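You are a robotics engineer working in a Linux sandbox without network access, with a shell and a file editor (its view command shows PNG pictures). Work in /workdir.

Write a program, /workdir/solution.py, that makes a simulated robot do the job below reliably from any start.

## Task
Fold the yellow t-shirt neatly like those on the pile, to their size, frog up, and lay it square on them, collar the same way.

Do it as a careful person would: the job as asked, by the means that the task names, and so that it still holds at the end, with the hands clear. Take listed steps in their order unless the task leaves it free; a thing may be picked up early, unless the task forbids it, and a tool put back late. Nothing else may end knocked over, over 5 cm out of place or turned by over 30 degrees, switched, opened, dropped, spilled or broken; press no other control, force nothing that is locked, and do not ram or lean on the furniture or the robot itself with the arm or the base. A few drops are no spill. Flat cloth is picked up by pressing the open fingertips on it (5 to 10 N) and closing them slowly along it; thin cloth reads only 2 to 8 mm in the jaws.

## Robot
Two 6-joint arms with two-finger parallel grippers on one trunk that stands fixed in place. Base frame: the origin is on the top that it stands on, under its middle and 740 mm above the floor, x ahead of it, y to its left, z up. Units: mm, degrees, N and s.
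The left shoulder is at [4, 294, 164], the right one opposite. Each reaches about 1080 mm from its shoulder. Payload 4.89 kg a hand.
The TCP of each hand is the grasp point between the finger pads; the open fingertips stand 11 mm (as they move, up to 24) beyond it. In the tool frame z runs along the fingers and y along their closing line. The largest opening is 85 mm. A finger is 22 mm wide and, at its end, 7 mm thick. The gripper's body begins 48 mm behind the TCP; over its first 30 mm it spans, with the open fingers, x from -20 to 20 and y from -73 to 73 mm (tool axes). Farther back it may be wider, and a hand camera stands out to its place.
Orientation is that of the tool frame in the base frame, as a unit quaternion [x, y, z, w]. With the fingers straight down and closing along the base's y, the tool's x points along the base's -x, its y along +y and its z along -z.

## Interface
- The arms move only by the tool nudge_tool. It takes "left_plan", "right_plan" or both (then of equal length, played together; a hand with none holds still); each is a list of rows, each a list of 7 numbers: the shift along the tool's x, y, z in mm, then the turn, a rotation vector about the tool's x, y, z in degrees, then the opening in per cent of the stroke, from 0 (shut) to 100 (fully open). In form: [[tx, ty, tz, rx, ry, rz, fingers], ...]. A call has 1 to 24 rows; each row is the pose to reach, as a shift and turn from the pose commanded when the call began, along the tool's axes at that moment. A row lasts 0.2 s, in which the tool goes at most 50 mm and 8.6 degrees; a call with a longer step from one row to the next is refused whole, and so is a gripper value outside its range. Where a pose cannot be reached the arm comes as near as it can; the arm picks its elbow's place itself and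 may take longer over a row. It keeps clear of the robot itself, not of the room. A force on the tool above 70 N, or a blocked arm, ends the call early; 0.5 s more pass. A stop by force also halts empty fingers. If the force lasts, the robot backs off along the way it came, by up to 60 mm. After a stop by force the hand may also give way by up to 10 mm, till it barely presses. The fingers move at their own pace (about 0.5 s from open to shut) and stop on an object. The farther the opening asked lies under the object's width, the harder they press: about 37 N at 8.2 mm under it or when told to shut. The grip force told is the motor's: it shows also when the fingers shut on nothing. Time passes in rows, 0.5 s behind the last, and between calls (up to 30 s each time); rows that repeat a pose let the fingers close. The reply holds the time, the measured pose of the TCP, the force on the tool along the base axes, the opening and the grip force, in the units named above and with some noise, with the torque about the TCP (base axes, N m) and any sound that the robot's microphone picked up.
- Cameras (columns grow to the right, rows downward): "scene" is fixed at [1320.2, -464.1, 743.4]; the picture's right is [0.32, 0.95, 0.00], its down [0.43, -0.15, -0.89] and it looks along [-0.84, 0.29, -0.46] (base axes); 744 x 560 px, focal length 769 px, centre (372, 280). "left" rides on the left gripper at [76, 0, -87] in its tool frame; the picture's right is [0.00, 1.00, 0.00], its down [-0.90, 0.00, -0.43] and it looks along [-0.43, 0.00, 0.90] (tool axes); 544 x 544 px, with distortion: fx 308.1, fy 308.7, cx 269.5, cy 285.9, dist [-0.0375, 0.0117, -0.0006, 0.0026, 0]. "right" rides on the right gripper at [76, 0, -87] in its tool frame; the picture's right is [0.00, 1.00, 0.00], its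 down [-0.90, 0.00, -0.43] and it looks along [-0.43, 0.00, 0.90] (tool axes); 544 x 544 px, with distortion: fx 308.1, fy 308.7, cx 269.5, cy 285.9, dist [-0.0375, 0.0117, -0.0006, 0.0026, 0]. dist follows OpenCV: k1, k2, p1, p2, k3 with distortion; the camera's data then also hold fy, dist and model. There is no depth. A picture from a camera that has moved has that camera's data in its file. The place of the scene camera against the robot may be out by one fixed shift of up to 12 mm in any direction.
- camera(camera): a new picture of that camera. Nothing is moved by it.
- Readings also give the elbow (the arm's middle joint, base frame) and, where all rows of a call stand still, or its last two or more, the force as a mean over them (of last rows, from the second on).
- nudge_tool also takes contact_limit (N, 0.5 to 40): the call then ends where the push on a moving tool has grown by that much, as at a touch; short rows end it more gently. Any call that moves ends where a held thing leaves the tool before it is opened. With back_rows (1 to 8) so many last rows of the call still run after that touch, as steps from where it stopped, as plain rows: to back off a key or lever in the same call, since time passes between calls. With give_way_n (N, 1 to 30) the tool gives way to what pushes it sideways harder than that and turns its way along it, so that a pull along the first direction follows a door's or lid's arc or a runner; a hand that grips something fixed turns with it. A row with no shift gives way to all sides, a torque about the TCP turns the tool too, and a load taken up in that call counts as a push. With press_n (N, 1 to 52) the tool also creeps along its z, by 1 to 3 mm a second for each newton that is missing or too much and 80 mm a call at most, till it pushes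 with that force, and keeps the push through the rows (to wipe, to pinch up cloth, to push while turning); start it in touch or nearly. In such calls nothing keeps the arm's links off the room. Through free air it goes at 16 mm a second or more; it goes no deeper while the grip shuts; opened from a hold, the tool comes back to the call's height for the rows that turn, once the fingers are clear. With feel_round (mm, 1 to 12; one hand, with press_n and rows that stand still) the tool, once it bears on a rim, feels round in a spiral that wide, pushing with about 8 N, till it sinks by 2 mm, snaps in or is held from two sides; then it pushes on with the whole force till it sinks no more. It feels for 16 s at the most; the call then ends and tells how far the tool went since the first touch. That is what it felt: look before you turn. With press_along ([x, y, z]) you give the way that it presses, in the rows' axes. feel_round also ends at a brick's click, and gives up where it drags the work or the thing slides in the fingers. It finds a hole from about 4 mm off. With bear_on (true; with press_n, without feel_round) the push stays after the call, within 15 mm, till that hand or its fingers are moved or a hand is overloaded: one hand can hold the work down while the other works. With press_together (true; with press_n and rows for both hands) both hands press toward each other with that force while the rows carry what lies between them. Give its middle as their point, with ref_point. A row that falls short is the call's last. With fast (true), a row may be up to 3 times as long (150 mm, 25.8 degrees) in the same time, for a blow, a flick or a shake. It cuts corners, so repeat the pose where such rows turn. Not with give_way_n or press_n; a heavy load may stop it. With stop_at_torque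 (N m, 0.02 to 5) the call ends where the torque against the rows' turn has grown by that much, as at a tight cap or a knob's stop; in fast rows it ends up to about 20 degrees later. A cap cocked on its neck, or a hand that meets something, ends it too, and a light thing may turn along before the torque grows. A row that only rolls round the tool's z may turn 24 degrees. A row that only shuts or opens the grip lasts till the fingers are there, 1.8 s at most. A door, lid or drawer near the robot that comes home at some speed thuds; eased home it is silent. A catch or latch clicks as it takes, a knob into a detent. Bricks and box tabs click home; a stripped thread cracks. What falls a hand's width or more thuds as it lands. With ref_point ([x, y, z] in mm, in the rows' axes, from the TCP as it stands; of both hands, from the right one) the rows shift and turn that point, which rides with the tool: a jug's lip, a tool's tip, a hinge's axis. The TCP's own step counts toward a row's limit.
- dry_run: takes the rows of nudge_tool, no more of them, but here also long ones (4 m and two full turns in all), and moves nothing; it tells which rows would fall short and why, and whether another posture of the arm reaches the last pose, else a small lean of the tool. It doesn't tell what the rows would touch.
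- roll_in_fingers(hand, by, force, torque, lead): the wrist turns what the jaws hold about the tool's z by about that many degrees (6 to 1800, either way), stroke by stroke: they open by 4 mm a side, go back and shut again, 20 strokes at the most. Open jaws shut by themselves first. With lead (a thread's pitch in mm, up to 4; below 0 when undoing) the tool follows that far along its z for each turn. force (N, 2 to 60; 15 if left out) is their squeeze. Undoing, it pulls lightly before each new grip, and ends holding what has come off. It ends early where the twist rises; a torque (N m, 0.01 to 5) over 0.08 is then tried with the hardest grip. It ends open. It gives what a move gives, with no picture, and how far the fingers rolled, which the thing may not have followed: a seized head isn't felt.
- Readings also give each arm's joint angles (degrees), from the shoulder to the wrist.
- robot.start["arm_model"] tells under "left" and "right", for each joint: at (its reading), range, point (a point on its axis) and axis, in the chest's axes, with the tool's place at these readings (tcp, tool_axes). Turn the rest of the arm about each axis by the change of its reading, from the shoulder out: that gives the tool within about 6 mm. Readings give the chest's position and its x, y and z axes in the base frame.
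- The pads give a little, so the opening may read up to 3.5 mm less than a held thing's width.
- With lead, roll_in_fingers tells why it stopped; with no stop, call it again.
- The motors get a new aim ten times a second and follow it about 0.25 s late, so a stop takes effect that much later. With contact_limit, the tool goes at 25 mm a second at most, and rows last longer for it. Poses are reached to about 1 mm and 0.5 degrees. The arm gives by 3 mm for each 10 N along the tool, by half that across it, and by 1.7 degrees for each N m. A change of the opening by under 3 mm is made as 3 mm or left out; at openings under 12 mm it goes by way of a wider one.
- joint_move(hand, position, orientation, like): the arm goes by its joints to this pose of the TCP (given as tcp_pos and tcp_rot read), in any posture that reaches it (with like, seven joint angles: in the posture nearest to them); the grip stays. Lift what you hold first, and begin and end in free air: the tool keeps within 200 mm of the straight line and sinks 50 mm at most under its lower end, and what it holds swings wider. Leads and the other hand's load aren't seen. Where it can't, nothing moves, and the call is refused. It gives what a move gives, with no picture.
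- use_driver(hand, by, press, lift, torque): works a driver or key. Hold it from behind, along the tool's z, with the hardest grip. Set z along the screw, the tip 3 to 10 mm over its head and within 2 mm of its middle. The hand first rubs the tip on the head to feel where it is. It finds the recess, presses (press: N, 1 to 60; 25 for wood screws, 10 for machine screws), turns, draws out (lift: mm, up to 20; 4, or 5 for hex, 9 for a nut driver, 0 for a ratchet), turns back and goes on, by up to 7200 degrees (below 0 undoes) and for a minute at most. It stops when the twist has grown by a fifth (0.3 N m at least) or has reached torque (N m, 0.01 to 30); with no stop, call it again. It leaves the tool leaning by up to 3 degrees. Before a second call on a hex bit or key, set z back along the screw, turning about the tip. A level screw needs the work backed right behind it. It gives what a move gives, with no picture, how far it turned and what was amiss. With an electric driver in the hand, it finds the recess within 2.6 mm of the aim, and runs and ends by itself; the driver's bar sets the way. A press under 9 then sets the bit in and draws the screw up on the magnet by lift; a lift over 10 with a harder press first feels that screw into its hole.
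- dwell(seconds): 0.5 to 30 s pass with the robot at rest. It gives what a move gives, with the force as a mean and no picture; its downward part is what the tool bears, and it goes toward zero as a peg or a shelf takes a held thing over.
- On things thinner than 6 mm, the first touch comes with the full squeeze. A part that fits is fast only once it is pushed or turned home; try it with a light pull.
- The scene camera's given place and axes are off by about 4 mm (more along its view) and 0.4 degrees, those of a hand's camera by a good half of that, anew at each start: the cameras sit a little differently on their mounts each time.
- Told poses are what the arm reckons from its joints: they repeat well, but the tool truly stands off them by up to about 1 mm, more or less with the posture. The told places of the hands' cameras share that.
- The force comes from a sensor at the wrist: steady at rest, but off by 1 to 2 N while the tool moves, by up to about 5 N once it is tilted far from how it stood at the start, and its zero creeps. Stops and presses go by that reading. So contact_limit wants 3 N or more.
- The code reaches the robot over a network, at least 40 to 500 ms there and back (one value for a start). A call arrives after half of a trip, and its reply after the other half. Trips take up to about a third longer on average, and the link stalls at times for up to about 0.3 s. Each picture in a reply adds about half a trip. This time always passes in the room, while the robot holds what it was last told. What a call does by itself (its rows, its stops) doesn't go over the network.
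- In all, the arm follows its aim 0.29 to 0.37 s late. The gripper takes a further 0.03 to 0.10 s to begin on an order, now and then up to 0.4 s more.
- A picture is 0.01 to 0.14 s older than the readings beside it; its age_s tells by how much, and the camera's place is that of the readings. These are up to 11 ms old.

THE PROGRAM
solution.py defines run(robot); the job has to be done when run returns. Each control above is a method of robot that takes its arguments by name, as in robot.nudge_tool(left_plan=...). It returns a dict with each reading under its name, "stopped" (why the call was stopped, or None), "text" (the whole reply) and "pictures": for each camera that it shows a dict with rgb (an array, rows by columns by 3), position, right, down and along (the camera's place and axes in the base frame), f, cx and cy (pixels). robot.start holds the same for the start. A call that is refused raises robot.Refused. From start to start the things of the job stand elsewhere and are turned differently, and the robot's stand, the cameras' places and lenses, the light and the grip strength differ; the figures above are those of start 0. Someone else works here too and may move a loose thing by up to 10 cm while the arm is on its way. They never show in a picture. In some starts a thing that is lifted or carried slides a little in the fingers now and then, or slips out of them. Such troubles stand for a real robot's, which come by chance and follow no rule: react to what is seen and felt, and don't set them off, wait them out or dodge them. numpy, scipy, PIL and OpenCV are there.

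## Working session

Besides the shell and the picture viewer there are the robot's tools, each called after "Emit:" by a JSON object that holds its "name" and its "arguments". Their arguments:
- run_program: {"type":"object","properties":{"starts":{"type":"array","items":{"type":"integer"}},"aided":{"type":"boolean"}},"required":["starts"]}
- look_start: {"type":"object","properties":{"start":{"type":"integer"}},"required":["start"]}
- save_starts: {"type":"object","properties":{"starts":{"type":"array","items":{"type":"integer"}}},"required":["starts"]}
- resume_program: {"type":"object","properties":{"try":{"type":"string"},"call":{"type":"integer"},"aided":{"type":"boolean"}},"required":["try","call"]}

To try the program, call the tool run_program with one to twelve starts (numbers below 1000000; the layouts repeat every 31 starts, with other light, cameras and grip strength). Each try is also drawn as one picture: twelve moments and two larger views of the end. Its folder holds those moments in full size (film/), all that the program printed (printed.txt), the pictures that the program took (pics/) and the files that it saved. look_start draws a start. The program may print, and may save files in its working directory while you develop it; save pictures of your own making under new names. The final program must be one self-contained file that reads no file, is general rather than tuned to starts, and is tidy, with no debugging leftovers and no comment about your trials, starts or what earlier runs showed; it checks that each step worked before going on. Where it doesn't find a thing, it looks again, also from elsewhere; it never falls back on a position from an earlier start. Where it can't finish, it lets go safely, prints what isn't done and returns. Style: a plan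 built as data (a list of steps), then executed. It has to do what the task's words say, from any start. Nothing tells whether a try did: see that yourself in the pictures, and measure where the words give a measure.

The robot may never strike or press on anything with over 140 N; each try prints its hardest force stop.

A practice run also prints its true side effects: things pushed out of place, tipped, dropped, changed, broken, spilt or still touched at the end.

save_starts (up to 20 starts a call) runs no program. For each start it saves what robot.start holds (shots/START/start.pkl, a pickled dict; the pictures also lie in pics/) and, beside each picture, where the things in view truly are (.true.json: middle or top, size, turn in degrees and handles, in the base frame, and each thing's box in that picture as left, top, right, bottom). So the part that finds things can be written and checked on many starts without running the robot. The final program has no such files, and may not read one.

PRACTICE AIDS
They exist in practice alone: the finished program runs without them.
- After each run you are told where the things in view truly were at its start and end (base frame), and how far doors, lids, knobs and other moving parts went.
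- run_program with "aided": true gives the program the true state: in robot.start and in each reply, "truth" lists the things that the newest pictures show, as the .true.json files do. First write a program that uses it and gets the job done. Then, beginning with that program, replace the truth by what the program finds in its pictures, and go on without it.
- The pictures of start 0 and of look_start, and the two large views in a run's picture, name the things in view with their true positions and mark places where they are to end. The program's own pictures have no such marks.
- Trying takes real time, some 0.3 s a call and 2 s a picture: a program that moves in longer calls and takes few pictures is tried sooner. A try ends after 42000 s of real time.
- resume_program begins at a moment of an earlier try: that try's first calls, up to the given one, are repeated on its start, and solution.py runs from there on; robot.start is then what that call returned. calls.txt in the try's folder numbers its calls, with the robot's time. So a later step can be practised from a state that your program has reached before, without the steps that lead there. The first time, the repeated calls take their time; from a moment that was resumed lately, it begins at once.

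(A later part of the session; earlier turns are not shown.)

```bash
cd /workdir/dev; cat vision.py handle.py
```

```text
# ---------------------------------------------------------------- vision

SHIRT_LENGTH, SHIRT_WIDTH = 428.0, 302.0
FOLDED_LENGTH, FOLDED_WIDTH = 214.0, 182.0
FROG_BELOW_MIDDLE, FROG_SLANT = 46.0, 1.5
PILE_HEIGHT = 42.0
# half the outline of the spread shirt, up from the hem and out from the middle
SHIRT = np.array([[0, 151], [110, 151], [232, 152], [225, 180], [303, 243], [380, 132], [428, 52]], float)
PX = 2.0
ORIGIN = np.array([-20.0, -540.0])
GRID = ORIGIN + PX * np.stack(np.meshgrid(np.arange(410), np.arange(540), indexing="ij"), -1)


def sample(image, points, outside=0.0):
    return ndimage.map_coordinates(image.astype(float), np.moveaxis((points - ORIGIN) / PX, -1, 0),
                                   order=1, cval=outside)


def paint(polygon):
    mask = np.zeros(GRID.shape[:2], np.uint8)
    cv2.fillPoly(mask, [np.round((polygon - ORIGIN) / PX)[:, ::-1].astype(np.int32)], 1)
    return mask > 0


def grow(mask, mm):
    return cv2.distanceTransform((~mask).astype(np.uint8), cv2.DIST_L2, 5) <= mm / PX


def pieces(mask, least):
    """The connected parts of a mask that cover at least so many square millimetres, largest first."""
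    labels, _ = ndimage.label(mask)
    areas = np.bincount(labels.ravel())[1:] * PX ** 2
    return [labels == i + 1 for i in np.argsort(-areas) if areas[i] >= least]


class TopView:
    """A hand camera's picture laid out on a level plane, with the colours taken relative to the table's."""

    def __init__(self, picture, height):
        self.picture, self.eye, self.height = picture, np.array(picture["position"], float), height
        rgb, self.seen = self.pixels(GRID)
        middle = rgb[self.seen & (np.abs(GRID[..., 0] - 330) < 200) & (np.abs(GRID[..., 1]) < 480)]
        blueness = middle[:, 2] / middle.sum(1)
        self.colour = rgb / np.median(middle[blueness > np.percentile(blueness, 85) - 0.04], axis=0)
        red, green, blue = cv2.GaussianBlur(self.colour, (0, 0), 0.7).transpose(2, 0, 1)
        yellow = (blue < 0.7 * green) & (green > 0.76 * red) & (green - blue > 0.14)
        self.frog = self.seen & (green > 1.2 * red) & (green > 1.25 * blue) & (green > 0.3)
        self.water = self.seen & (green > 1.25 * red) & (blue > 1.2 * red) & (green > 0.4) & grow(yellow, 25)
        cloth = self.seen & (yellow | self.frog | self.water | grow(self.frog, 30) & (green > 1.2 * red)) & (GRID[..., 0] > 10) & (np.abs(GRID[..., 1]) < 530)
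        self.cloth = ndimage.binary_fill_holes(ndimage.binary_closing(ndimage.binary_opening(cloth), iterations=2))

    def pixels(self, points):
        """The colours at a grid of places on the plane, and which of them the picture shows."""
        camera = self.picture
        rays = np.dstack([points, np.full(points.shape[:2], self.height)]) - self.eye
        depth = np.maximum(rays @ camera["along"], 1.0)
        u, v = rays @ camera["right"] / depth, rays @ camera["down"] / depth
        k1, k2, p1, p2, k3 = camera.get("dist", np.zeros(5))
        r = np.minimum(u * u + v * v, 2)
        gain = 1 + r * (k1 + r * (k2 + r * k3))
        column = camera["f"] * (u * gain + 2 * p1 * u * v + p2 * (r + 2 * u * u)) + camera["cx"]
        row = camera.get("fy", camera["f"]) * (v * gain + p1 * (r + 2 * v * v) + 2 * p2 * u * v) + camera["cy"]
        image = np.asarray(camera["rgb"], np.float32)
        fingers = (v > 0.55) | (v > 0.125) & (np.abs(u) > 0.3) & (np.abs(u) < 0.3 + 1.6 * v)
        seen = (r < 2) & (row > 1) & (column > 1) & (column < image.shape[1] - 2) & ~fingers
        return cv2.remap(image, column.astype(np.float32), row.astype(np.float32), cv2.INTER_LINEAR) + 1, seen

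    def shifted(self, points, height):
        """Where points that stand at another height show in this view."""
        return self.eye[:2] + (points - self.eye[:2]) * (self.eye[2] - self.height) / (self.eye[2] - height)

    def shows_all_of(self, mask):
        return bool(self.seen[grow(mask, 5)].all())

    def add(self, other):
        """Fills in from another view what this one does not show."""
        for name in ("cloth", "frog", "water", "seen"):
            setattr(self, name, getattr(self, name) | getattr(other, name) & ~ndimage.binary_erosion(self.seen, iterations=3))

    def far_edge(self):
        """How far ahead the bare table reaches."""
        bare = self.seen & ~grow(self.cloth, 25) & (np.abs(GRID[..., 1]) < 440)
        shade = np.log(cv2.GaussianBlur(self.colour, (0, 0), 1.0) + 0.02)
        step = np.abs(shade[6:] - shade[:-6]).max(-1) > 0.13
        both = bare[6:] & bare[:-6]
        edge = ((step & both).sum(1) > 0.65 * both.sum(1)) & (both.sum(1) > 25) & (GRID[3:-3, 0, 0] > 420)
        return float(GRID[3:-3, 0, 0][edge][0]) + 5 if edge.any() else float(GRID[bare][:, 0].max())

    def shows_floor_beyond(self, edge):
        beyond = self.seen & (GRID[..., 0] > edge + 20) & (np.abs(GRID[..., 1]) < 300)
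        return beyond.any() and np.median(self.colour[beyond]) < 0.8


@dataclass
class Box:
    """A rectangle: its middle, the heading of its collar end, and its size along and across that."""
    middle: np.ndarray
    angle: float
    length: float
    width: float

    def point(self, along, aside=0.0):
        axis = direction(self.angle)
        return self.middle + np.multiply.outer(along, axis) + np.multiply.outer(aside, across(axis))

    def local(self, points):
        axis = direction(self.angle)
        return (points - self.middle) @ np.stack([axis, across(axis)], 1)

    def corners(self, margin=0.0):
        return self.point(np.array([1, 1, -1, -1]) * (self.length / 2 + margin),
                          np.array([1, -1, -1, 1]) * (self.width / 2 + margin))

    def distance(self, points):
        over = np.abs(self.local(points)) - [self.length / 2, self.width / 2]
        return np.linalg.norm(np.maximum(over, 0), axis=-1) + np.minimum(over.max(-1), 0)


def outline(mask):
    contours, _ = cv2.findContours(mask.astype(np.uint8), cv2.RETR_EXTERNAL, cv2.CHAIN_APPROX_NONE)
    return ORIGIN + PX * max(contours, key=len)[:, 0, ::-1]


def depth_map(mask):
    """How far each place lies inside a mask (mm; below zero outside)."""
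    return PX * (ndimage.distance_transform_edt(mask) - ndimage.distance_transform_edt(~mask))


def find_prints(view):
    """For each whole frog on its water, the folded shirt that it would belong to, and how much of its rim shows there."""
    found = []
    for frog in pieces(ndimage.binary_opening(view.frog, iterations=2), 3500):
        waters = [water for water in pieces(view.water & grow(frog, 26), 1100) if (water & grow(frog, 6)).any()]
        if waters and view.shows_all_of(frog | waters[0]):
            middle = GRID[frog].mean(0)
            angle = heading(middle - GRID[waters[0]].mean(0)) - FROG_SLANT
            box = Box(middle + FROG_BELOW_MIDDLE * direction(angle), angle, FOLDED_LENGTH, FOLDED_WIDTH)
            corners = box.corners()
            rim = corners + np.linspace(0, 1, 12)[:, None, None] * (np.roll(corners, 1, 0) - corners)
            found.append((box, (np.abs(sample(depth_map(view.cloth), rim)) < 12).mean()))
    return found


def find_pile(picture):
    prints = [entry for entry in find_prints(TopView(picture, PILE_HEIGHT)) if entry[1] > 0.5]
    return max(prints, key=lambda entry: entry[1])[0] if prints else None


def find_laid(view, pile):
    """The folded shirt that the one frog on the pile belongs to; its water may be hidden."""
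    frogs = [frog for frog in pieces(ndimage.binary_opening(view.frog, iterations=2), 1000) if pile.distance(GRID[frog].mean(0)) < 0]
    if len(frogs) != 1 or not 3500 < frogs[0].sum() * PX ** 2 < 8000:
        return None
    middle = GRID[frogs[0]].mean(0)
    prints = [box for box, _ in find_prints(view) if pile.distance(box.middle) < 0]
    angle = prints[0].angle if len(prints) == 1 else pile.angle
    return Box(middle + FROG_BELOW_MIDDLE * direction(angle), angle, FOLDED_LENGTH, FOLDED_WIDTH)


def footing(inside, spots, closing):
    """How far inside the cloth both open fingers stand."""
    half = (OPENING + FINGER) / 2 * direction(closing).T
    return np.minimum(sample(inside, spots + half), sample(inside, spots - half))


def tip_grip(mask, tip):
    """The spot nearest to a tip of the cloth where both fingers find cloth, and the heading of their closing line."""
    points = GRID[mask]
    pointing = heading(tip - points[np.linalg.norm(points - tip, axis=1) < 60].mean(0))
    depth, shift, turn = (part.ravel() for part in np.meshgrid(np.arange(16, 60, 2), np.arange(-12, 13, 2), [90, 65, 115, 0]))
    spots = tip - np.outer(depth, direction(pointing)) + np.outer(shift, direction(pointing + 90))
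    lacking = np.maximum(4.5 - footing(depth_map(mask), spots, pointing + turn), 0)
    best = (np.hypot(depth, shift) + np.abs(turn - 90) / 8 + 10 * lacking).argmin()
    return spots[best], pointing + turn[best]


def first_footing(mask, outside, inward, least):
    """The first place on the way in from outside that lies at least so far inside the cloth."""
    places = outside + np.outer(np.arange(0, 200), inward)
    return places[np.minimum(sample(depth_map(mask), places), least).argmax()]


def stitching(view, edge):
    """How clearly a dark line runs along a piece of the outline, a hem's width inside it."""
    dips = []
    for part in np.array_split(edge[8:-8], 7):
        along = np.linalg.svd(part - part.mean(0))[2][0]
        along *= np.sign(along @ (part[-1] - part[0]))
        strip = part.mean(0) + np.arange(-18, 19)[:, None, None] * along + np.arange(0, 24)[:, None] * across(along)
        shade = np.log(view.pixels(strip)[0][..., :2].mean(axis=(0, 2)))
        dips.append((np.minimum(shade[:-8], shade[8:]) - shade[4:-4])[4:].max())
    return float(np.median(dips))


def find_hem(view, mask):
    """The two ends of a straight, stitched edge of a hem's length; the cloth lies to the left of their line."""
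    rim = outline(mask)
    count = len(rim)
    back, ahead = (np.roll(rim, k, 0) - rim for k in (10, -10))
    bend = wrap(np.degrees(np.arctan2(ahead[:, 1], ahead[:, 0]) - np.arctan2(-back[:, 1], -back[:, 0])))
    corners = np.flatnonzero((bend > 40) & (bend + np.arange(count) * 1e-6 == ndimage.maximum_filter1d(
        bend + np.arange(count) * 1e-6, 21, mode="wrap")))
    found = []
    for i, j in itertools.permutations(corners, 2):
        edge, chord = np.roll(rim, -i, 0)[:(j - i) % count + 1], rim[j] - rim[i]
        if 248 < np.linalg.norm(chord) < 330 and np.abs((edge - rim[i]) @ across(unit(chord))).max() < 22:
            found.append((stitching(view, edge), rim[i], rim[j]))
    found = sorted((entry for entry in found if entry[0] > 0.04), key=lambda entry: -entry[0])
    return found[0][1:] if found else None


def farthest_pair(mask):
    rim = outline(mask)
    i, j = np.unravel_index(np.linalg.norm(rim[:, None] - rim, axis=-1).argmax(), (len(rim), len(rim)))
    return rim[i], rim[j]


def sleeve_tips(mask, travel):
    """For a shirt that was laid down by a sleeve and a hem corner: the free sleeve, the held one, and that corner."""
    rim = outline(mask)
    held = [rim[(rim @ (0.6 * travel + sign * across(travel))).argmax()] for sign in (1, -1)]
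    scores = np.linalg.norm(rim - np.array(held)[:, None], axis=-1) - 1.5 * rim @ travel
    which, free = np.unravel_index(scores.argmax(), scores.shape)
    return rim[free], held[which], held[1 - which]


def roughness(view, box, along, aside):
    """How sharp the edges of light and shade are in a part of a box."""
    places = box.point(*np.meshgrid(np.arange(*along), np.arange(*aside)))
    shade = cv2.GaussianBlur(np.log(view.pixels(places)[0][..., :2].mean(-1)), (0, 0), 1.5)
    return float(np.percentile(np.hypot(*np.gradient(shade)), 96))


def shirt_points(body, points):
    """Places on a shirt's body, given as in SHIRT."""
    return body.point(*((points / [SHIRT_LENGTH, SHIRT_WIDTH] - [0.5, 0]) * [body.length, body.width]).T)


def find_body(mask):
    """The shirt's body where its hem and both sides show, and how far its shoulders are off their places."""
    rim, inside = outline(mask), depth_map(mask)
    steps = np.linspace(0, 1, 12)[:, None]
    lines = [a + steps * np.subtract(b, a) for a, b in (((0, 10), (0, 120)), ((30, 151), (190, 151)), ((385, 124), (422, 62)))]
    hem, sides, shoulders = (np.r_[line, line * [1, -1]] for line in lines)

    def misfit(numbers, points):
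        return sample(inside, shirt_points(Box(numbers[:2], *numbers[2:]), points), -30)

    guesses = []
    for angle in range(0, 360, 4):
        a, b = (rim[(rim @ direction(angle + turn)).argmax()] for turn in (135, -135))
        width, axis = np.linalg.norm(a - b), across(unit(b - a))
        if 230 < width < 330:
            guesses.append(np.r_[(a + b + axis * SHIRT_LENGTH) / 2, heading(axis), SHIRT_LENGTH, max(width, 280)])
    if not guesses:
        return None, np.inf
    probes = np.r_[hem, sides, shoulders]
    guess = min(guesses, key=lambda numbers: np.minimum(np.abs(misfit(numbers, probes)), 25).mean())
    fit = optimize.least_squares(lambda numbers: np.r_[misfit(numbers, probes), (numbers[3] - SHIRT_LENGTH) / 4],
                                 guess, loss="soft_l1", f_scale=3.0, max_nfev=40).x
    if np.abs(misfit(fit, np.r_[hem, sides])).mean() > 7 or fit[3] < 270 or not 265 < fit[4] < 335:
        return None, np.inf
    return Box(fit[:2], *fit[2:]), np.abs(misfit(fit, shoulders)).reshape(2, -1).mean(1).max()


# ---------------------------------------------------------------- handling cloth

PRESS = 7.0
RELEASE_LEAN = 58.0       # the hand leans this far to lay a turned-over edge down flat


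@dataclass
class Grip:
    """One hand's part in a carry: where it pinches, the heading of its closing line, and where it goes from there.

    The yaws of the route count from the yaw of the pinch."""
    spot: np.ndarray
    closing: float
    route: list = ()
    top: float = 7.0
    opening: float = OPENING
    lean: tuple = (0.0, 0.0)

    def path(self, yaw):
        """Two waypoints down to the cloth, then the route."""
        down = [Way(at(self.spot, self.top + rise), yaw, self.opening, self.lean, 45.0, self.opening > 0) for rise in (60, 0)]
        return down + [replace(way, yaw=way.yaw + yaw) for way in self.route]


def edge_grip(mask, outside, inward, least=4.5, tilt=5.0, opening=OPENING, top=5.0):
    """A grip across the edge that is met on the way in from outside, and the place of the cloth under its inner finger."""
    outer = first_footing(mask, outside, inward, least)
    inner = outer + inward * (opening + FINGER)
    return Grip((outer + inner) / 2, heading(inward), (), top, opening, -tilt * inward), inner


def assign(grips, idle, hands, space):
    """Picks the hands and yaws that suit these grips best; returns the arms' room, those hands and the paths of both."""
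    options = []
    for order in itertools.permutations(hands, len(grips)):
        for yaws in itertools.product(*([wrap(grip.closing - 90), wrap(grip.closing + 90)] for grip in grips)):
            paths = {hand: grip.path(yaw) for hand, grip, yaw in zip(order, grips, yaws)}
            count = len(paths[order[0]])
            paths = {hand: paths.get(hand, [idle[hand]] * count) for hand in HANDS}
            poses, cost = choose_leans(refine(paths)[0], space)
            options.append((cost + 0.5 * max(np.abs(yaws)), poses, order, paths))
    _, poses, order, paths = min(options, key=lambda option: option[0])
    return room_along(poses, space).min(), order, paths


def span_between(grips):
    """The length of cloth that is left between two pinches."""
    line = grips[0].spot - grips[1].spot
    return np.linalg.norm(line) - sum(grip.opening / 4 * abs(direction(grip.closing) @ unit(line)) for grip in grips)


def together(grips, route):
    """Two grips that keep the cloth between them taut while their middle follows a route."""
    angle, span = heading(grips[0].spot - grips[1].spot), span_between(grips)
    return [replace(grip, route=[replace(way, tip=way.tip + at(direction(angle + way.yaw), 0) * sign * span / 2) for way in route])
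            for grip, sign in zip(grips, (1, -1))]


def hoisting(start, end, height, turn):
    """The route that lifts cloth at one place and hangs it up, turned, over another."""
    return [Way(at(start, 110), 0.0, 0.0)] + [
        Way(at(start + share * (end - start), 110 + (height - 110) * min(1.6 * share, 1)), share * turn, 0.0)
        for share in (0.3, 0.65, 1.0)]


def releasing(end, rest, travel, turn, lean):
    """The route that puts a pinch down at this height, opens it and draws the fingers out along the way it travelled."""
    away = end + travel * (10 + 0.35 * lean)
    return [Way(at(end, rest), turn, 0.0, travel * lean), Way(at(end, rest), turn, 26.0, travel * lean),
            Way(at(away, rest + 20), turn, 26.0, travel * lean), Way(at(away, rest + 75), turn, 26.0, travel * lean * 0.6)]


def laying(start, end, travel, length, turn, drag):
    """The route that hangs cloth of this length up, lays it down so that it trails behind a place, and lets go."""
    first = end - travel * (length + drag)
    return hoisting(start, first, length + 25, turn) + [
        Way(at(first + travel * 45, length - 20), turn, 0.0),
        Way(at(end - travel * 55, 40), turn, 0.0)] + releasing(end, 5.0, travel, turn, 0.0)


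def folding(grip, end, rest):
    """The route that folds a pinched spot over to a place and lets it go at this height."""
    radius, inward = np.linalg.norm(end - grip.spot) / 2, unit(end - grip.spot)
    route = [Way(at(grip.spot + inward * radius * far, radius * high + rest * far / 2 + 4), 0.0, 0.0,
                 inward * RELEASE_LEAN * part + np.multiply(grip.lean, 1 - part))
             for far, high, part in ((0.3, 0.7, 0.25), (1.0, 0.85, 0.6), (1.7, 0.5, 0.9))]
    return route + releasing(end, rest, inward, 0.0, RELEASE_LEAN)


def sweeping(start, end, height):
    """The route that brushes down what stands up between two places, with the fingers trailing."""
    lean = 0.6 * RELEASE_LEAN * unit(end - start)
    return [Way(at(place, height + rise), 0.0, 26.0, lean, speed=speed)
            for place, rise, speed in ((start, 50, ROW_MM), (start, 0, ROW_MM), (end, 0, 30), (end, 65, ROW_MM))]


def turning_over(start, inward, length, foot, travel, release):
    """The route that hangs a folded shirt up by its open end, stands its fold on the pile and lays it down from there."""
    turn = wrap(heading(travel) - heading(inward))
    lifted, hung = start + inward * length * 0.8, length + PILE_HEIGHT
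    route = [Way(at(start + inward * 15, 45), 0.0, 0.0, speed=25),
             Way(at(start + inward * 55, length * 0.75), 0.0, 0.0, speed=30),
             Way(at(lifted, hung + 35), 0.0, 0.0, speed=30),
             Way(at((lifted + foot) / 2, hung + 45), turn / 2, 0.0, speed=32),
             Way(at(foot - travel * 10, hung + 35), turn, 0.0, speed=22),
             Way(at(foot, hung + 2), turn, 0.0, speed=15)]
    down = [(0.35 * length, 0.8 * length + 4, 0, 25), (0.75 * length, 0.42 * length + 9, 0, 25)]
    down += {0: [(length, 15, 0, 20), (length + 10, 15, 34, 20), (length + 82, 13, 34, 15), (length + 82, 80, 34, 30)],
             1: [(length - 2, 25, 0, 20), (length + 8, 25, 34, 20), (length + 80, 23, 34, 15), (length + 80, 85, 34, 30)],
             2: [(length - 10, 45, 0, 20), (length + 8, 47, 50, 20), (length + 70, 42, 50, 25), (length + 70, 95, 50, 30)]}[release]
    return route + [Way(at(foot + travel * far, PILE_HEIGHT + high), turn, opening, speed=speed) for far, high, opening, speed in down]
```

```bash
cd /workdir/dev; cat job.py
```

```text
# ---------------------------------------------------------------- the job

def note(*text):
    pass


IDLE = {hand: Way(np.array([400.0, 420 * SIDE[hand], 260.0]), 0.0, STROKE, slack=30) for hand in HANDS}


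def eye_over(xy, height, tilt=12.0):
    """The hand's pose that puts its camera over a place."""
    return Way(at(xy, height) - tool_axes(0.0, (tilt, 0.0))[0] @ [76, 0, -87 - TIP], 0.0, STROKE, (tilt, 0.0), slack=15)


class Job:
    variant = dict(release=0, heights=(16, 13, 11, 10, 10))

    def __init__(self, robot):
        self.arms = Arms(robot)
        self.pile = self.view = self.shirt = self.body = self.top_view = self.travel = None
        self.edge = 550.0
        self.side = 1.0
        self.moves = []
        self.weak_pinches = 0
        self.laid = False

    # ---- looking

    @property
    def near(self):
        """The hand on the free side of the table."""
        return HANDS[int(self.side > 0)]

    @property
    def far(self):
        """The hand on the pile's side."""
        return HANDS[int(self.side < 0)]

    def parking(self):
        x, y = self.pile.middle
        return {self.near: eye_over((440, -150 * self.side), 665),
                self.far: eye_over((np.clip(x + 20, 290, 440), self.side * np.clip(abs(y), 270, 320)), 520)}

    def survey(self):
        for x, y in ((400, 240), (300, 260), (470, 180)):
            self.arms.travel({hand: [eye_over((x, y * SIDE[hand]), 560)] for hand in HANDS})
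            pictures = [self.arms.picture(hand) for hand in HANDS]
            piles = [pile for pile in map(find_pile, pictures) if pile]
            if piles:
                self.pile = piles[0]
                self.side = np.sign(self.pile.middle[1])
                views = [TopView(picture, 4.0) for picture in pictures]
                self.edge = min(view.far_edge() for view in views)
                if not any(view.shows_floor_beyond(self.edge) for view in views):
                    self.arms.space.front = self.edge + 85
                self.arms.space.side[self.near] += 70
                note("pile", self.pile, "edge", self.edge, self.arms.space)
                return

    def knows_pile(self):
        return self.pile is not None

    def off_pile(self, view):
        """The largest piece of cloth beside the pile."""
        corners = self.pile.corners(10)
        shape = np.concatenate([view.shifted(corners, z) for z in (0, PILE_HEIGHT + 25 * self.laid)])
        beside = view.cloth & ~paint(cv2.convexHull(shape.astype(np.float32))[:, 0])
        return next(iter(pieces(ndimage.binary_opening(beside, iterations=2), 4000)), None)

    def look(self):
        if self.pile is None:
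            return
        poses = self.parking()
        self.arms.travel({hand: [pose] for hand, pose in poses.items()})
        picture = self.arms.picture(self.far)
        if self.laid:
            self.top_view = TopView(picture, PILE_HEIGHT + 16)
            self.follow_pile()
        else:
            self.pile = find_pile(picture) or self.pile
        self.view = TopView(self.arms.picture(self.near), 4.0)
        for last in (False, False, True):
            self.shirt = self.off_pile(self.view)
            if last or (self.laid if self.shirt is None else self.view.shows_all_of(self.shirt)):
                break
            x, y = (250, 0) if self.shirt is None else GRID[grow(self.shirt, 5) & ~self.view.seen].mean(0)
            eye = np.clip(x + 60, 280, 620), -self.side * np.clip(-self.side * y, 0, 300)
            self.arms.travel({self.near: [eye_over(eye, 480)], self.far: [poses[self.far]]})
            self.view.add(TopView(self.arms.picture(self.near), 4.0))
        if self.shirt is None and not self.laid:
            raise Setback("the shirt is not in sight")

    def follow_pile(self):
        """Moves the pile's box along where its covered fold end shows that it has slid."""
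        along, aside = self.pile.local(self.top_rim()).T
        slid = along[np.abs(aside) < 60].min() + FOLDED_LENGTH / 2 - 4
        note("slid %.0f" % slid)
        if slid > 3:
            self.pile = replace(self.pile, middle=self.pile.point(slid))

    def face_up(self):
        return (self.view.frog & self.shirt).sum() * PX ** 2 > 150

    def rim(self):
        """The shirt's outline, along and across its body."""
        return self.body.local(outline(self.shirt)).T

    # ---- room on the table

    def place_for(self, half, angle, spread, x_wanted):
        """The pose near this heading in which a shape lies best on the free table.

        The shape is given by half its outline: along, across, and how far each point must stay from the table's far edge."""
        along, aside, margin = np.r_[half, np.multiply(half, [1, -1, 1])].T
        options = []
        middles = np.stack(np.meshgrid(np.arange(250, 500, 5), -self.side * np.arange(0, 320, 10)), -1).reshape(-1, 1, 2)
        for turn in np.arange(-spread, spread + 1, 5):
            points = middles + Box(np.zeros(2), angle + turn, 0, 0).point(along, aside)
            x, y = points[..., 0], np.abs(points[..., 1])
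            over = [33 - self.pile.distance(points), 2 * (x + margin - self.edge), (y - 420) / 2,
                    (200 - np.hypot(x - 60, y - 420)) / 2, (150 - np.hypot(x, y)) / 2]
            cost = sum(np.maximum(part, 0).max(1) ** 2 for part in over) + 0.5 * turn ** 2
            cost += 0.01 * middles[:, 0, 1] ** 2 + 0.03 * (middles[:, 0, 0] - x_wanted) ** 2
            options.append((cost.min(), middles[cost.argmin(), 0].astype(float), angle + turn))
        _, middle, angle = min(options, key=lambda option: option[0])
        note("place", middle, angle)
        return middle, direction(angle)

    def folding_heading(self):
        """The collar's heading for folding: away from that of the pile, since the shirt is turned over onto it."""
        return 0.0 if abs(wrap(self.pile.angle)) > 90 else 180.0

    def places(self, axis, turn_over=False):
        """Places for the spread shirt that the hands can turn it to from this axis, those nearest to the folding heading first.

        Yields the shirt's middle, the direction of its collar and the hands' turn."""
        shape = np.c_[SHIRT - [SHIRT_LENGTH / 2, 0], [20, 20, 20, -60, -60, 15, 5]]
        collars = [(self.folding_heading(), 25), (90 * self.side, 15), (-90 * self.side, 15), (self.folding_heading() + 180, 25)]
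        for collar, spread in collars[:3 + turn_over]:
            middle, toward = self.place_for(shape, collar, spread, 410)
            turn = wrap(heading(toward) - heading(axis) + 180 * turn_over)
            if abs(turn) < 135:
                yield middle, toward, turn

    # ---- carrying

    def reach_for(self, choices, hands=HANDS):
        """Goes to the first of these sets of grips that the arms have room for; returns its hands and the routes from there."""
        tried = []
        for grips in choices:
            tried.append(assign(grips, IDLE, hands, self.arms.space))
            if tried[-1][0] > -3:
                break
        room, hands, paths = max(tried, key=lambda option: option[0], default=(-np.inf, (), {}))
        note("take %d room %.0f" % (len(tried), room), {h: (paths[h][1].tip[:2], round(paths[h][1].yaw)) for h in hands})
        if room < -15:
            raise Setback("the arms cannot reach a carry")
        self.arms.travel({hand: path[:2] for hand, path in paths.items()})
        return hands, {hand: path[2:] for hand, path in paths.items()}

    def check_hold(self, hands):
        if not all(self.arms.holds(hand) for hand in hands):
            raise Setback("a pinch came up empty")

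    def take(self, choices, hands=HANDS, force=PRESS):
        """Reaches for a set of grips and pinches the cloth there; returns the routes."""
        hands, routes = self.reach_for(choices, hands)
        self.arms.pinch(hands, force)
        self.check_hold(hands)
        return routes

    def let_go(self):
        """Brings what the hands may hold down over the table, opens them and raises them."""
        ways = {hand: self.arms.here(hand) for hand in HANDS}
        carrying = [hand for hand, way in ways.items() if way.opening < 10 and way.tip[2] > 90]
        back = max([0.0] + [ways[hand].tip[0] - (self.edge - 150) for hand in carrying])
        paths = {}
        for hand, way in ways.items():
            over = way
            if hand in carrying:
                over = replace(way, tip=way.tip - [back, 0, 0], slack=45)
                way = replace(over, tip=at(over.tip, 90))
            opened = replace(way, opening=max(way.opening, 50))
            paths[hand] = [over, way, opened, replace(opened, tip=at(way.tip, max(way.tip[2], 150)), lean=(0.0, 0.0), slack=45)]
        self.arms.send(self.arms.plan(paths)[0])

    # ---- spreading

    def on_table(self):
        """The part of the shirt that the fingers can be pressed on."""
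        return self.shirt & (GRID[..., 0] < self.edge - 4)

    def grips_at(self, tips):
        return [Grip(*tip_grip(self.on_table(), tip)) for tip in tips]

    def lay_by_one(self, grip):
        """Hangs the shirt from one pinch and lays it out long."""
        middle, travel = self.place_for([[-270, 70, 20], [-170, 135, 20], [0, 110, 20], [200, 0, 30]], -90 * self.side, 30, 400)
        turn = np.clip(wrap(heading(travel) - grip.closing + 90, 180), -45, 45)
        route = laying(grip.spot, middle + 200 * travel, travel, 460, turn, -10)
        route = self.take([[replace(grip, route=route)]], [self.near])
        self.laid = False
        self.arms.move(route)

    def lay_by_two(self, tips, choices, length, widest=0.0):
        """Hangs the shirt between two of its tips, draws it taut and lays it down; a choice is (end, travel, turn)."""
        grips = self.grips_at(tips)
        routes = self.take(together(grips, laying((grips[0].spot + grips[1].spot) / 2, end, travel, length, turn, 40))
                           for end, travel, turn in choices)
        self.travel = unit((routes["left"][-1].tip - routes["left"][3].tip)[:2])
        line = routes["left"][3].tip - routes["right"][3].tip
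        span, outward = np.linalg.norm(line), unit(line)
        if widest > span + 12:
            taut = {hand: replace(route[3], tip=route[3].tip + SIDE[hand] * outward * (widest - span) / 2)
                    for hand, route in routes.items()}
            self.arms.move({hand: route[:4] + [taut[hand]] for hand, route in routes.items()}, upto=4)
            self.check_hold(HANDS)
            self.arms.move({hand: [replace(way, lean=self.arms.pose[hand].lean, slack=9, speed=5)]
                            for hand, way in taut.items()}, contact_limit=3.5)
            gained = np.linalg.norm(self.arms.pose["left"].tip - self.arms.pose["right"].tip) - 4 - span
            note("span", span, "gained", gained)
            routes = {hand: [replace(way, tip=way.tip + SIDE[hand] * outward * gained / 2) for way in route[4:]]
                      for hand, route in routes.items()}
        self.arms.move(routes)

    def lay_by_ends(self, tips):
        """Lays the shirt out by the two ends of its length, which opens it."""
        middle, travel = self.place_for([[165, 220, 40], [60, 200, 30], [0, 145, 30], [-80, 145, 30], [-165, 145, 30]], 0.0, 20, 430)
        turn = wrap(heading(across(travel)) - heading(tips[0] - tips[1]), 180)
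        turns = [turn, wrap(turn + 180)][:1 + (abs(turn) > 50)]
        self.lay_by_two(tips, [(middle + 165 * travel, travel, turn) for turn in turns], 335, 430)

    def lay_by_top(self, tips, hem, length, widest=0.0):
        """Lays the shirt face down by two upper tips that lie so far above its hem, which lets the hem fall straight."""
        axis = across(unit(tips[0] - tips[1]))
        places = self.places(axis * np.sign(axis @ (tips[0] - hem)), self.face_up())
        self.lay_by_two(tips, ((middle + (length - 200) * toward, toward, turn) for middle, toward, turn in places), length + 30, widest)

    def lay_by_sleeves(self, tips):
        self.lay_by_top(tips[:2], tips[2], 305, 430)

    def lay_by_shoulders(self, body):
        rim = outline(self.on_table())
        along, aside = body.local(rim).T
        tips = [rim[(along + 0.55 * sign * aside - 400 * (sign * aside < 110)).argmax()] for sign in (-1, 1)]
        self.lay_by_top(tips, body.middle, body.local(np.mean(tips, 0))[0] + body.length / 2 - 14)

    def lay_by_hem(self, hem):
        """Lays the shirt out by its hem, which lets the shoulders and sleeves fall straight."""
        places = self.places(across(unit(hem[1] - hem[0])))
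        self.lay_by_two(hem, ((middle - 218 * toward, -toward, turn) for middle, toward, turn in places), 425, 255)

    def next_move(self):
        """The move that brings the shirt, as it lies now, nearest to lying flat, and what to take it by."""
        if self.laid and (self.shirt is None or self.shirt.sum() * PX ** 2 < 15000):
            return "one", self.lay_by_one, Grip(self.pile.middle - [0, 40 * self.side], 45.0 * self.side, top=PILE_HEIGHT + 25)
        rim, ends = outline(self.on_table()), farthest_pair(self.on_table())
        if self.laid:
            return "one", self.lay_by_one, Grip(*tip_grip(self.on_table(), rim[self.pile.distance(rim).argmax()]), top=10)
        if 0 < len(self.moves) < 9:
            last, twice = self.moves[-1], self.moves[-2:] == self.moves[-1:] * 2
            body, off = find_body(self.shirt)
            hem = find_hem(self.view, self.shirt)
            note("body", body, "off %.0f" % off, "hem", hem, "ends", ends, "face up", self.face_up())
            if body and body.length > 370 and off < 20:
                if last in ("hem", "turn") and (twice or self.face_up() or body.width < 297):
                    return "shoulders", self.lay_by_shoulders, body
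                hem = [rim[(rim @ direction(body.angle + turn)).argmax()] for turn in (135, -135)]
            if hem and not (twice and last in ("hem", "turn")):
                near_enough = abs(wrap(heading(hem[1] - hem[0]) + 90 - self.folding_heading())) < 135
                return "hem" if near_enough else "turn", self.lay_by_hem, hem
            if last == "ends" or last == "sleeves" and not twice:
                return "sleeves", self.lay_by_sleeves, sleeve_tips(self.on_table(), self.travel)
            if last not in ("sleeves", "dropped") and np.linalg.norm(ends[0] - ends[1]) > 320:
                return "ends", self.lay_by_ends, ends
        tip = rim[np.linalg.norm(rim - GRID[self.shirt].mean(0), axis=1).argmax()]
        return "one", self.lay_by_one, Grip(*tip_grip(self.on_table(), tip), top=10)

    def spread(self):
        name, move, hold = self.next_move()
        note("MOVE", name)
        self.moves = [] if name == "one" else self.moves
        self.moves.append("dropped")
        move(hold)
        self.moves[-1] = name

    def lies_flat(self):
        if self.laid or self.moves[-1] not in ("hem", "turn") or self.face_up():
            return False
        body, off = find_body(self.shirt)
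        if body is None or abs(wrap(body.angle - self.folding_heading())) > 45:
            return False
        self.body = body
        aside = self.rim()[1]
        farthest = body.point(np.array([-1, -1, 1, 1]) * (body.length / 2 - 18), np.array([140, -140, 70, -70]))[:, 0].max()
        note("flat?", body, "off %.1f" % off, "sleeves", aside.min(), aside.max())
        return body.length > 421 and body.width > 297 and off < 12 and min(aside.max(), -aside.min()) > 168 and farthest < self.edge - 3

    # ---- folding

    def edge_fold(self, outside, inward, crease, loss, rest, sweep=False, **pinch):
        """The grip that takes an edge, met on the way in from outside, and turns it over a crease."""
        grip, held = edge_grip(self.shirt, outside, inward, **pinch)
        depth = (crease - held) @ inward
        end = held + inward * (2 * depth - loss)
        brush = sweeping(held + inward * (depth + 8), end + inward * 40, rest + 8) if sweep else []
        return replace(grip, route=folding(grip, end, rest) + brush)

    def overhang(self, sign):
        """How far the shirt stands out beyond the line of this side's fold, from the hem to the shoulder."""
        along, aside = self.rim()
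        stations = np.arange(along.min() + 20, along.max() - 35, 20)
        return np.array([np.max(sign * aside[np.abs(along - a) < 11], initial=0) for a in stations]) - FOLDED_WIDTH / 2

    def in_place(self):
        """Whether the middle of the body still lies where it was spread."""
        along, aside = self.rim()
        ends = along[np.abs(aside) < 70]
        return len(ends) > 0 and max(abs(ends.min() + self.body.length / 2), abs(ends.max() - self.body.length / 2)) < 18

    def fold_side(self, sign):
        self.moves = []
        body, half = self.body, FOLDED_WIDTH / 2
        inward = -sign * across(direction(body.angle))
        along, aside = self.rim()
        aside = sign * aside
        grips = []
        if aside[along < -130].max() > half + 25:
            hem = along[(aside > half) & (aside < half + 50)].min()
            grips.append(self.edge_fold(body.point(hem + 30, sign * 200), inward, body.point(0.0, sign * (half - 16)), 0.0, 6.0, True))
        cuff = np.where(along > 20, aside + 0.4 * along, 0).argmax()
        if aside[along > 20].max() > half + 25:
            sleeve = min(along[cuff], body.length / 2 - (105 if aside[cuff] > 205 else 122))
            grips.append(self.edge_fold(body.point(sleeve, sign * 280), inward, body.point(0.0, sign * (half - 4)), 0.0,
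                                        6.0 + 6 * (sign < 0), True, least=6.0))
        if not grips:
            raise Setback("the side does not lie straight")
        self.arms.move(self.take([grips] + [[grip] for grip in grips[::-1]]))

    def side_folded(self, sign):
        overhang = self.overhang(sign)
        note("profile", sign, overhang.round())
        return self.in_place() and overhang.max() < 28 and overhang.min() > -24

    def sides(self, first, last):
        """Where the shirt's two sides run, across the body, between two places along it."""
        along, aside = self.rim()
        within = (along > first) & (along < last)
        return np.median(aside[within & (aside > 30)]), np.median(aside[within & (aside < -30)])

    def fold_half(self):
        body, along = self.body, self.rim()[0]
        sides = self.sides(along.min() + 15, along.min() + 55)
        crease = body.point(along.max() - FOLDED_LENGTH - 4)
        note("hem sides", sides)
        self.arms.move(self.take([[
            self.edge_fold(body.point(along.min() - 20, side - sign * 19), direction(body.angle), crease, 20.0, 16.0, least=6.0, top=8.0)
            for side, sign in zip(sides, (1, -1))]]))

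    def packet_ends(self):
        """Where the fold and the collar of the halved shirt lie along the body."""
        along, aside = self.rim()
        return np.median(along[along < along.min() + 18]), along.max()

    def halved(self):
        fold, neck = self.packet_ends()
        overhang = np.r_[self.overhang(1), self.overhang(-1)]
        note("halved", fold, neck, overhang.round())
        return 215 < neck - fold < 262 and overhang.max() < 35 and overhang.min() > -30

    # ---- onto the pile

    def lay_on_pile(self):
        body, inward = self.body, -direction(self.body.angle)
        fold, neck = self.packet_ends()
        middle = np.mean(self.sides(fold + 25, neck - 45))
        opening = np.clip(2 * (neck - fold) - body.length + 10, 56, 66) + 9 * self.weak_pinches
        grips, held = zip(*(edge_grip(self.shirt, body.point(neck + 20, middle + sign * 66), inward, 6.0, 6.0, opening, 6.0)
                            for sign in (1, -1)))
        length = body.local(np.mean(held, 0))[0] - fold + opening / 4 - 12
        note("packet", fold, neck, middle, length, opening)
        routes = self.take((together(grips, turning_over((grips[0].spot + grips[1].spot) / 2, inward, length, self.pile.point(foot),
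                                                         direction(self.pile.angle), self.variant['release'])) for foot in (-115.0, -108.0)),
                           force=10.0)
        if min(map(self.arms.width, HANDS)) < 4.5 - self.weak_pinches:
            self.weak_pinches += 1
            raise Setback("a pinch missed some of the layers")
        self.laid, self.weak_pinches = True, 0
        self.arms.move(routes)

    def top_rim(self):
        """The outline of the pile and what lies on it."""
        return outline(min(pieces(self.top_view.cloth, 20000), key=lambda piece: np.linalg.norm(GRID[piece].mean(0) - self.pile.middle)))

    def laid_print(self):
        """The folded shirt that the one frog on top of the pile belongs to."""
        return find_laid(self.top_view, self.pile)

    def curled(self, laid):
        """Whether the collar end stands up or lies turned back."""
        scores = [roughness(self.top_view, laid, (27, 56), aside) for aside in ((-72, 0), (0, 72))]
        note("rough %.3f %.3f" % tuple(scores))
        return max(scores) > 0.068

    def on_pile(self, margin=45.0):
        """Whether the shirt lies frog up on the pile, collar the same way, with all of it within a margin of the edges."""
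        laid = self.laid and self.shirt is None and self.laid_print()
        if not laid:
            return False
        shift, turn = self.pile.local(laid.middle), wrap(laid.angle - self.pile.angle)
        beyond = self.pile.distance(self.top_rim()).max()
        note("on pile", shift, turn, beyond)
        return np.abs(shift).max() < margin and abs(turn) < 0.6 * margin and beyond < margin

    def lies_neat(self):
        return self.on_pile(22.0) and not self.curled(self.laid_print())

    def stroke(self, aside, start, end, height):
        """The grip that strokes along the pile with the shut fingers."""
        start, end, z = self.pile.point(start, aside), self.pile.point(end, aside), PILE_HEIGHT + height
        return Grip(start, self.pile.angle, [Way(at(end, z), 0.0, 0.0, speed=12), Way(at(end, z + 70), 0.0, 0.0, speed=25)], z, 0.0)

    def smooth(self):
        """Strokes the collar end flat, and the shoulders outward till they lie on those of the pile."""
        for height in self.variant['heights']:
            laid = self.laid_print()
            if laid is None:
                return
            lags = {aside: 90 - self.pile.local(laid.point(90.0, aside))[0] for aside in (62.0, -62.0)}
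            note("lags", lags)
            if self.curled(laid):
                strokes = [self.stroke(aside, 15 - max(lag, 0), 110, height) for aside, lag in lags.items()]
            else:
                strokes = [self.stroke(aside, 60 - lag, 60 - lag + min(lag + 14, 42), 10) for aside, lag in lags.items() if lag > 8]
            if not strokes:
                return
            at_once = assign(strokes, IDLE, HANDS, self.arms.space)[0] > 7
            for group in [strokes] if at_once else [[stroke] for stroke in strokes]:
                self.arms.move(self.reach_for([group])[1])
            self.look()
```

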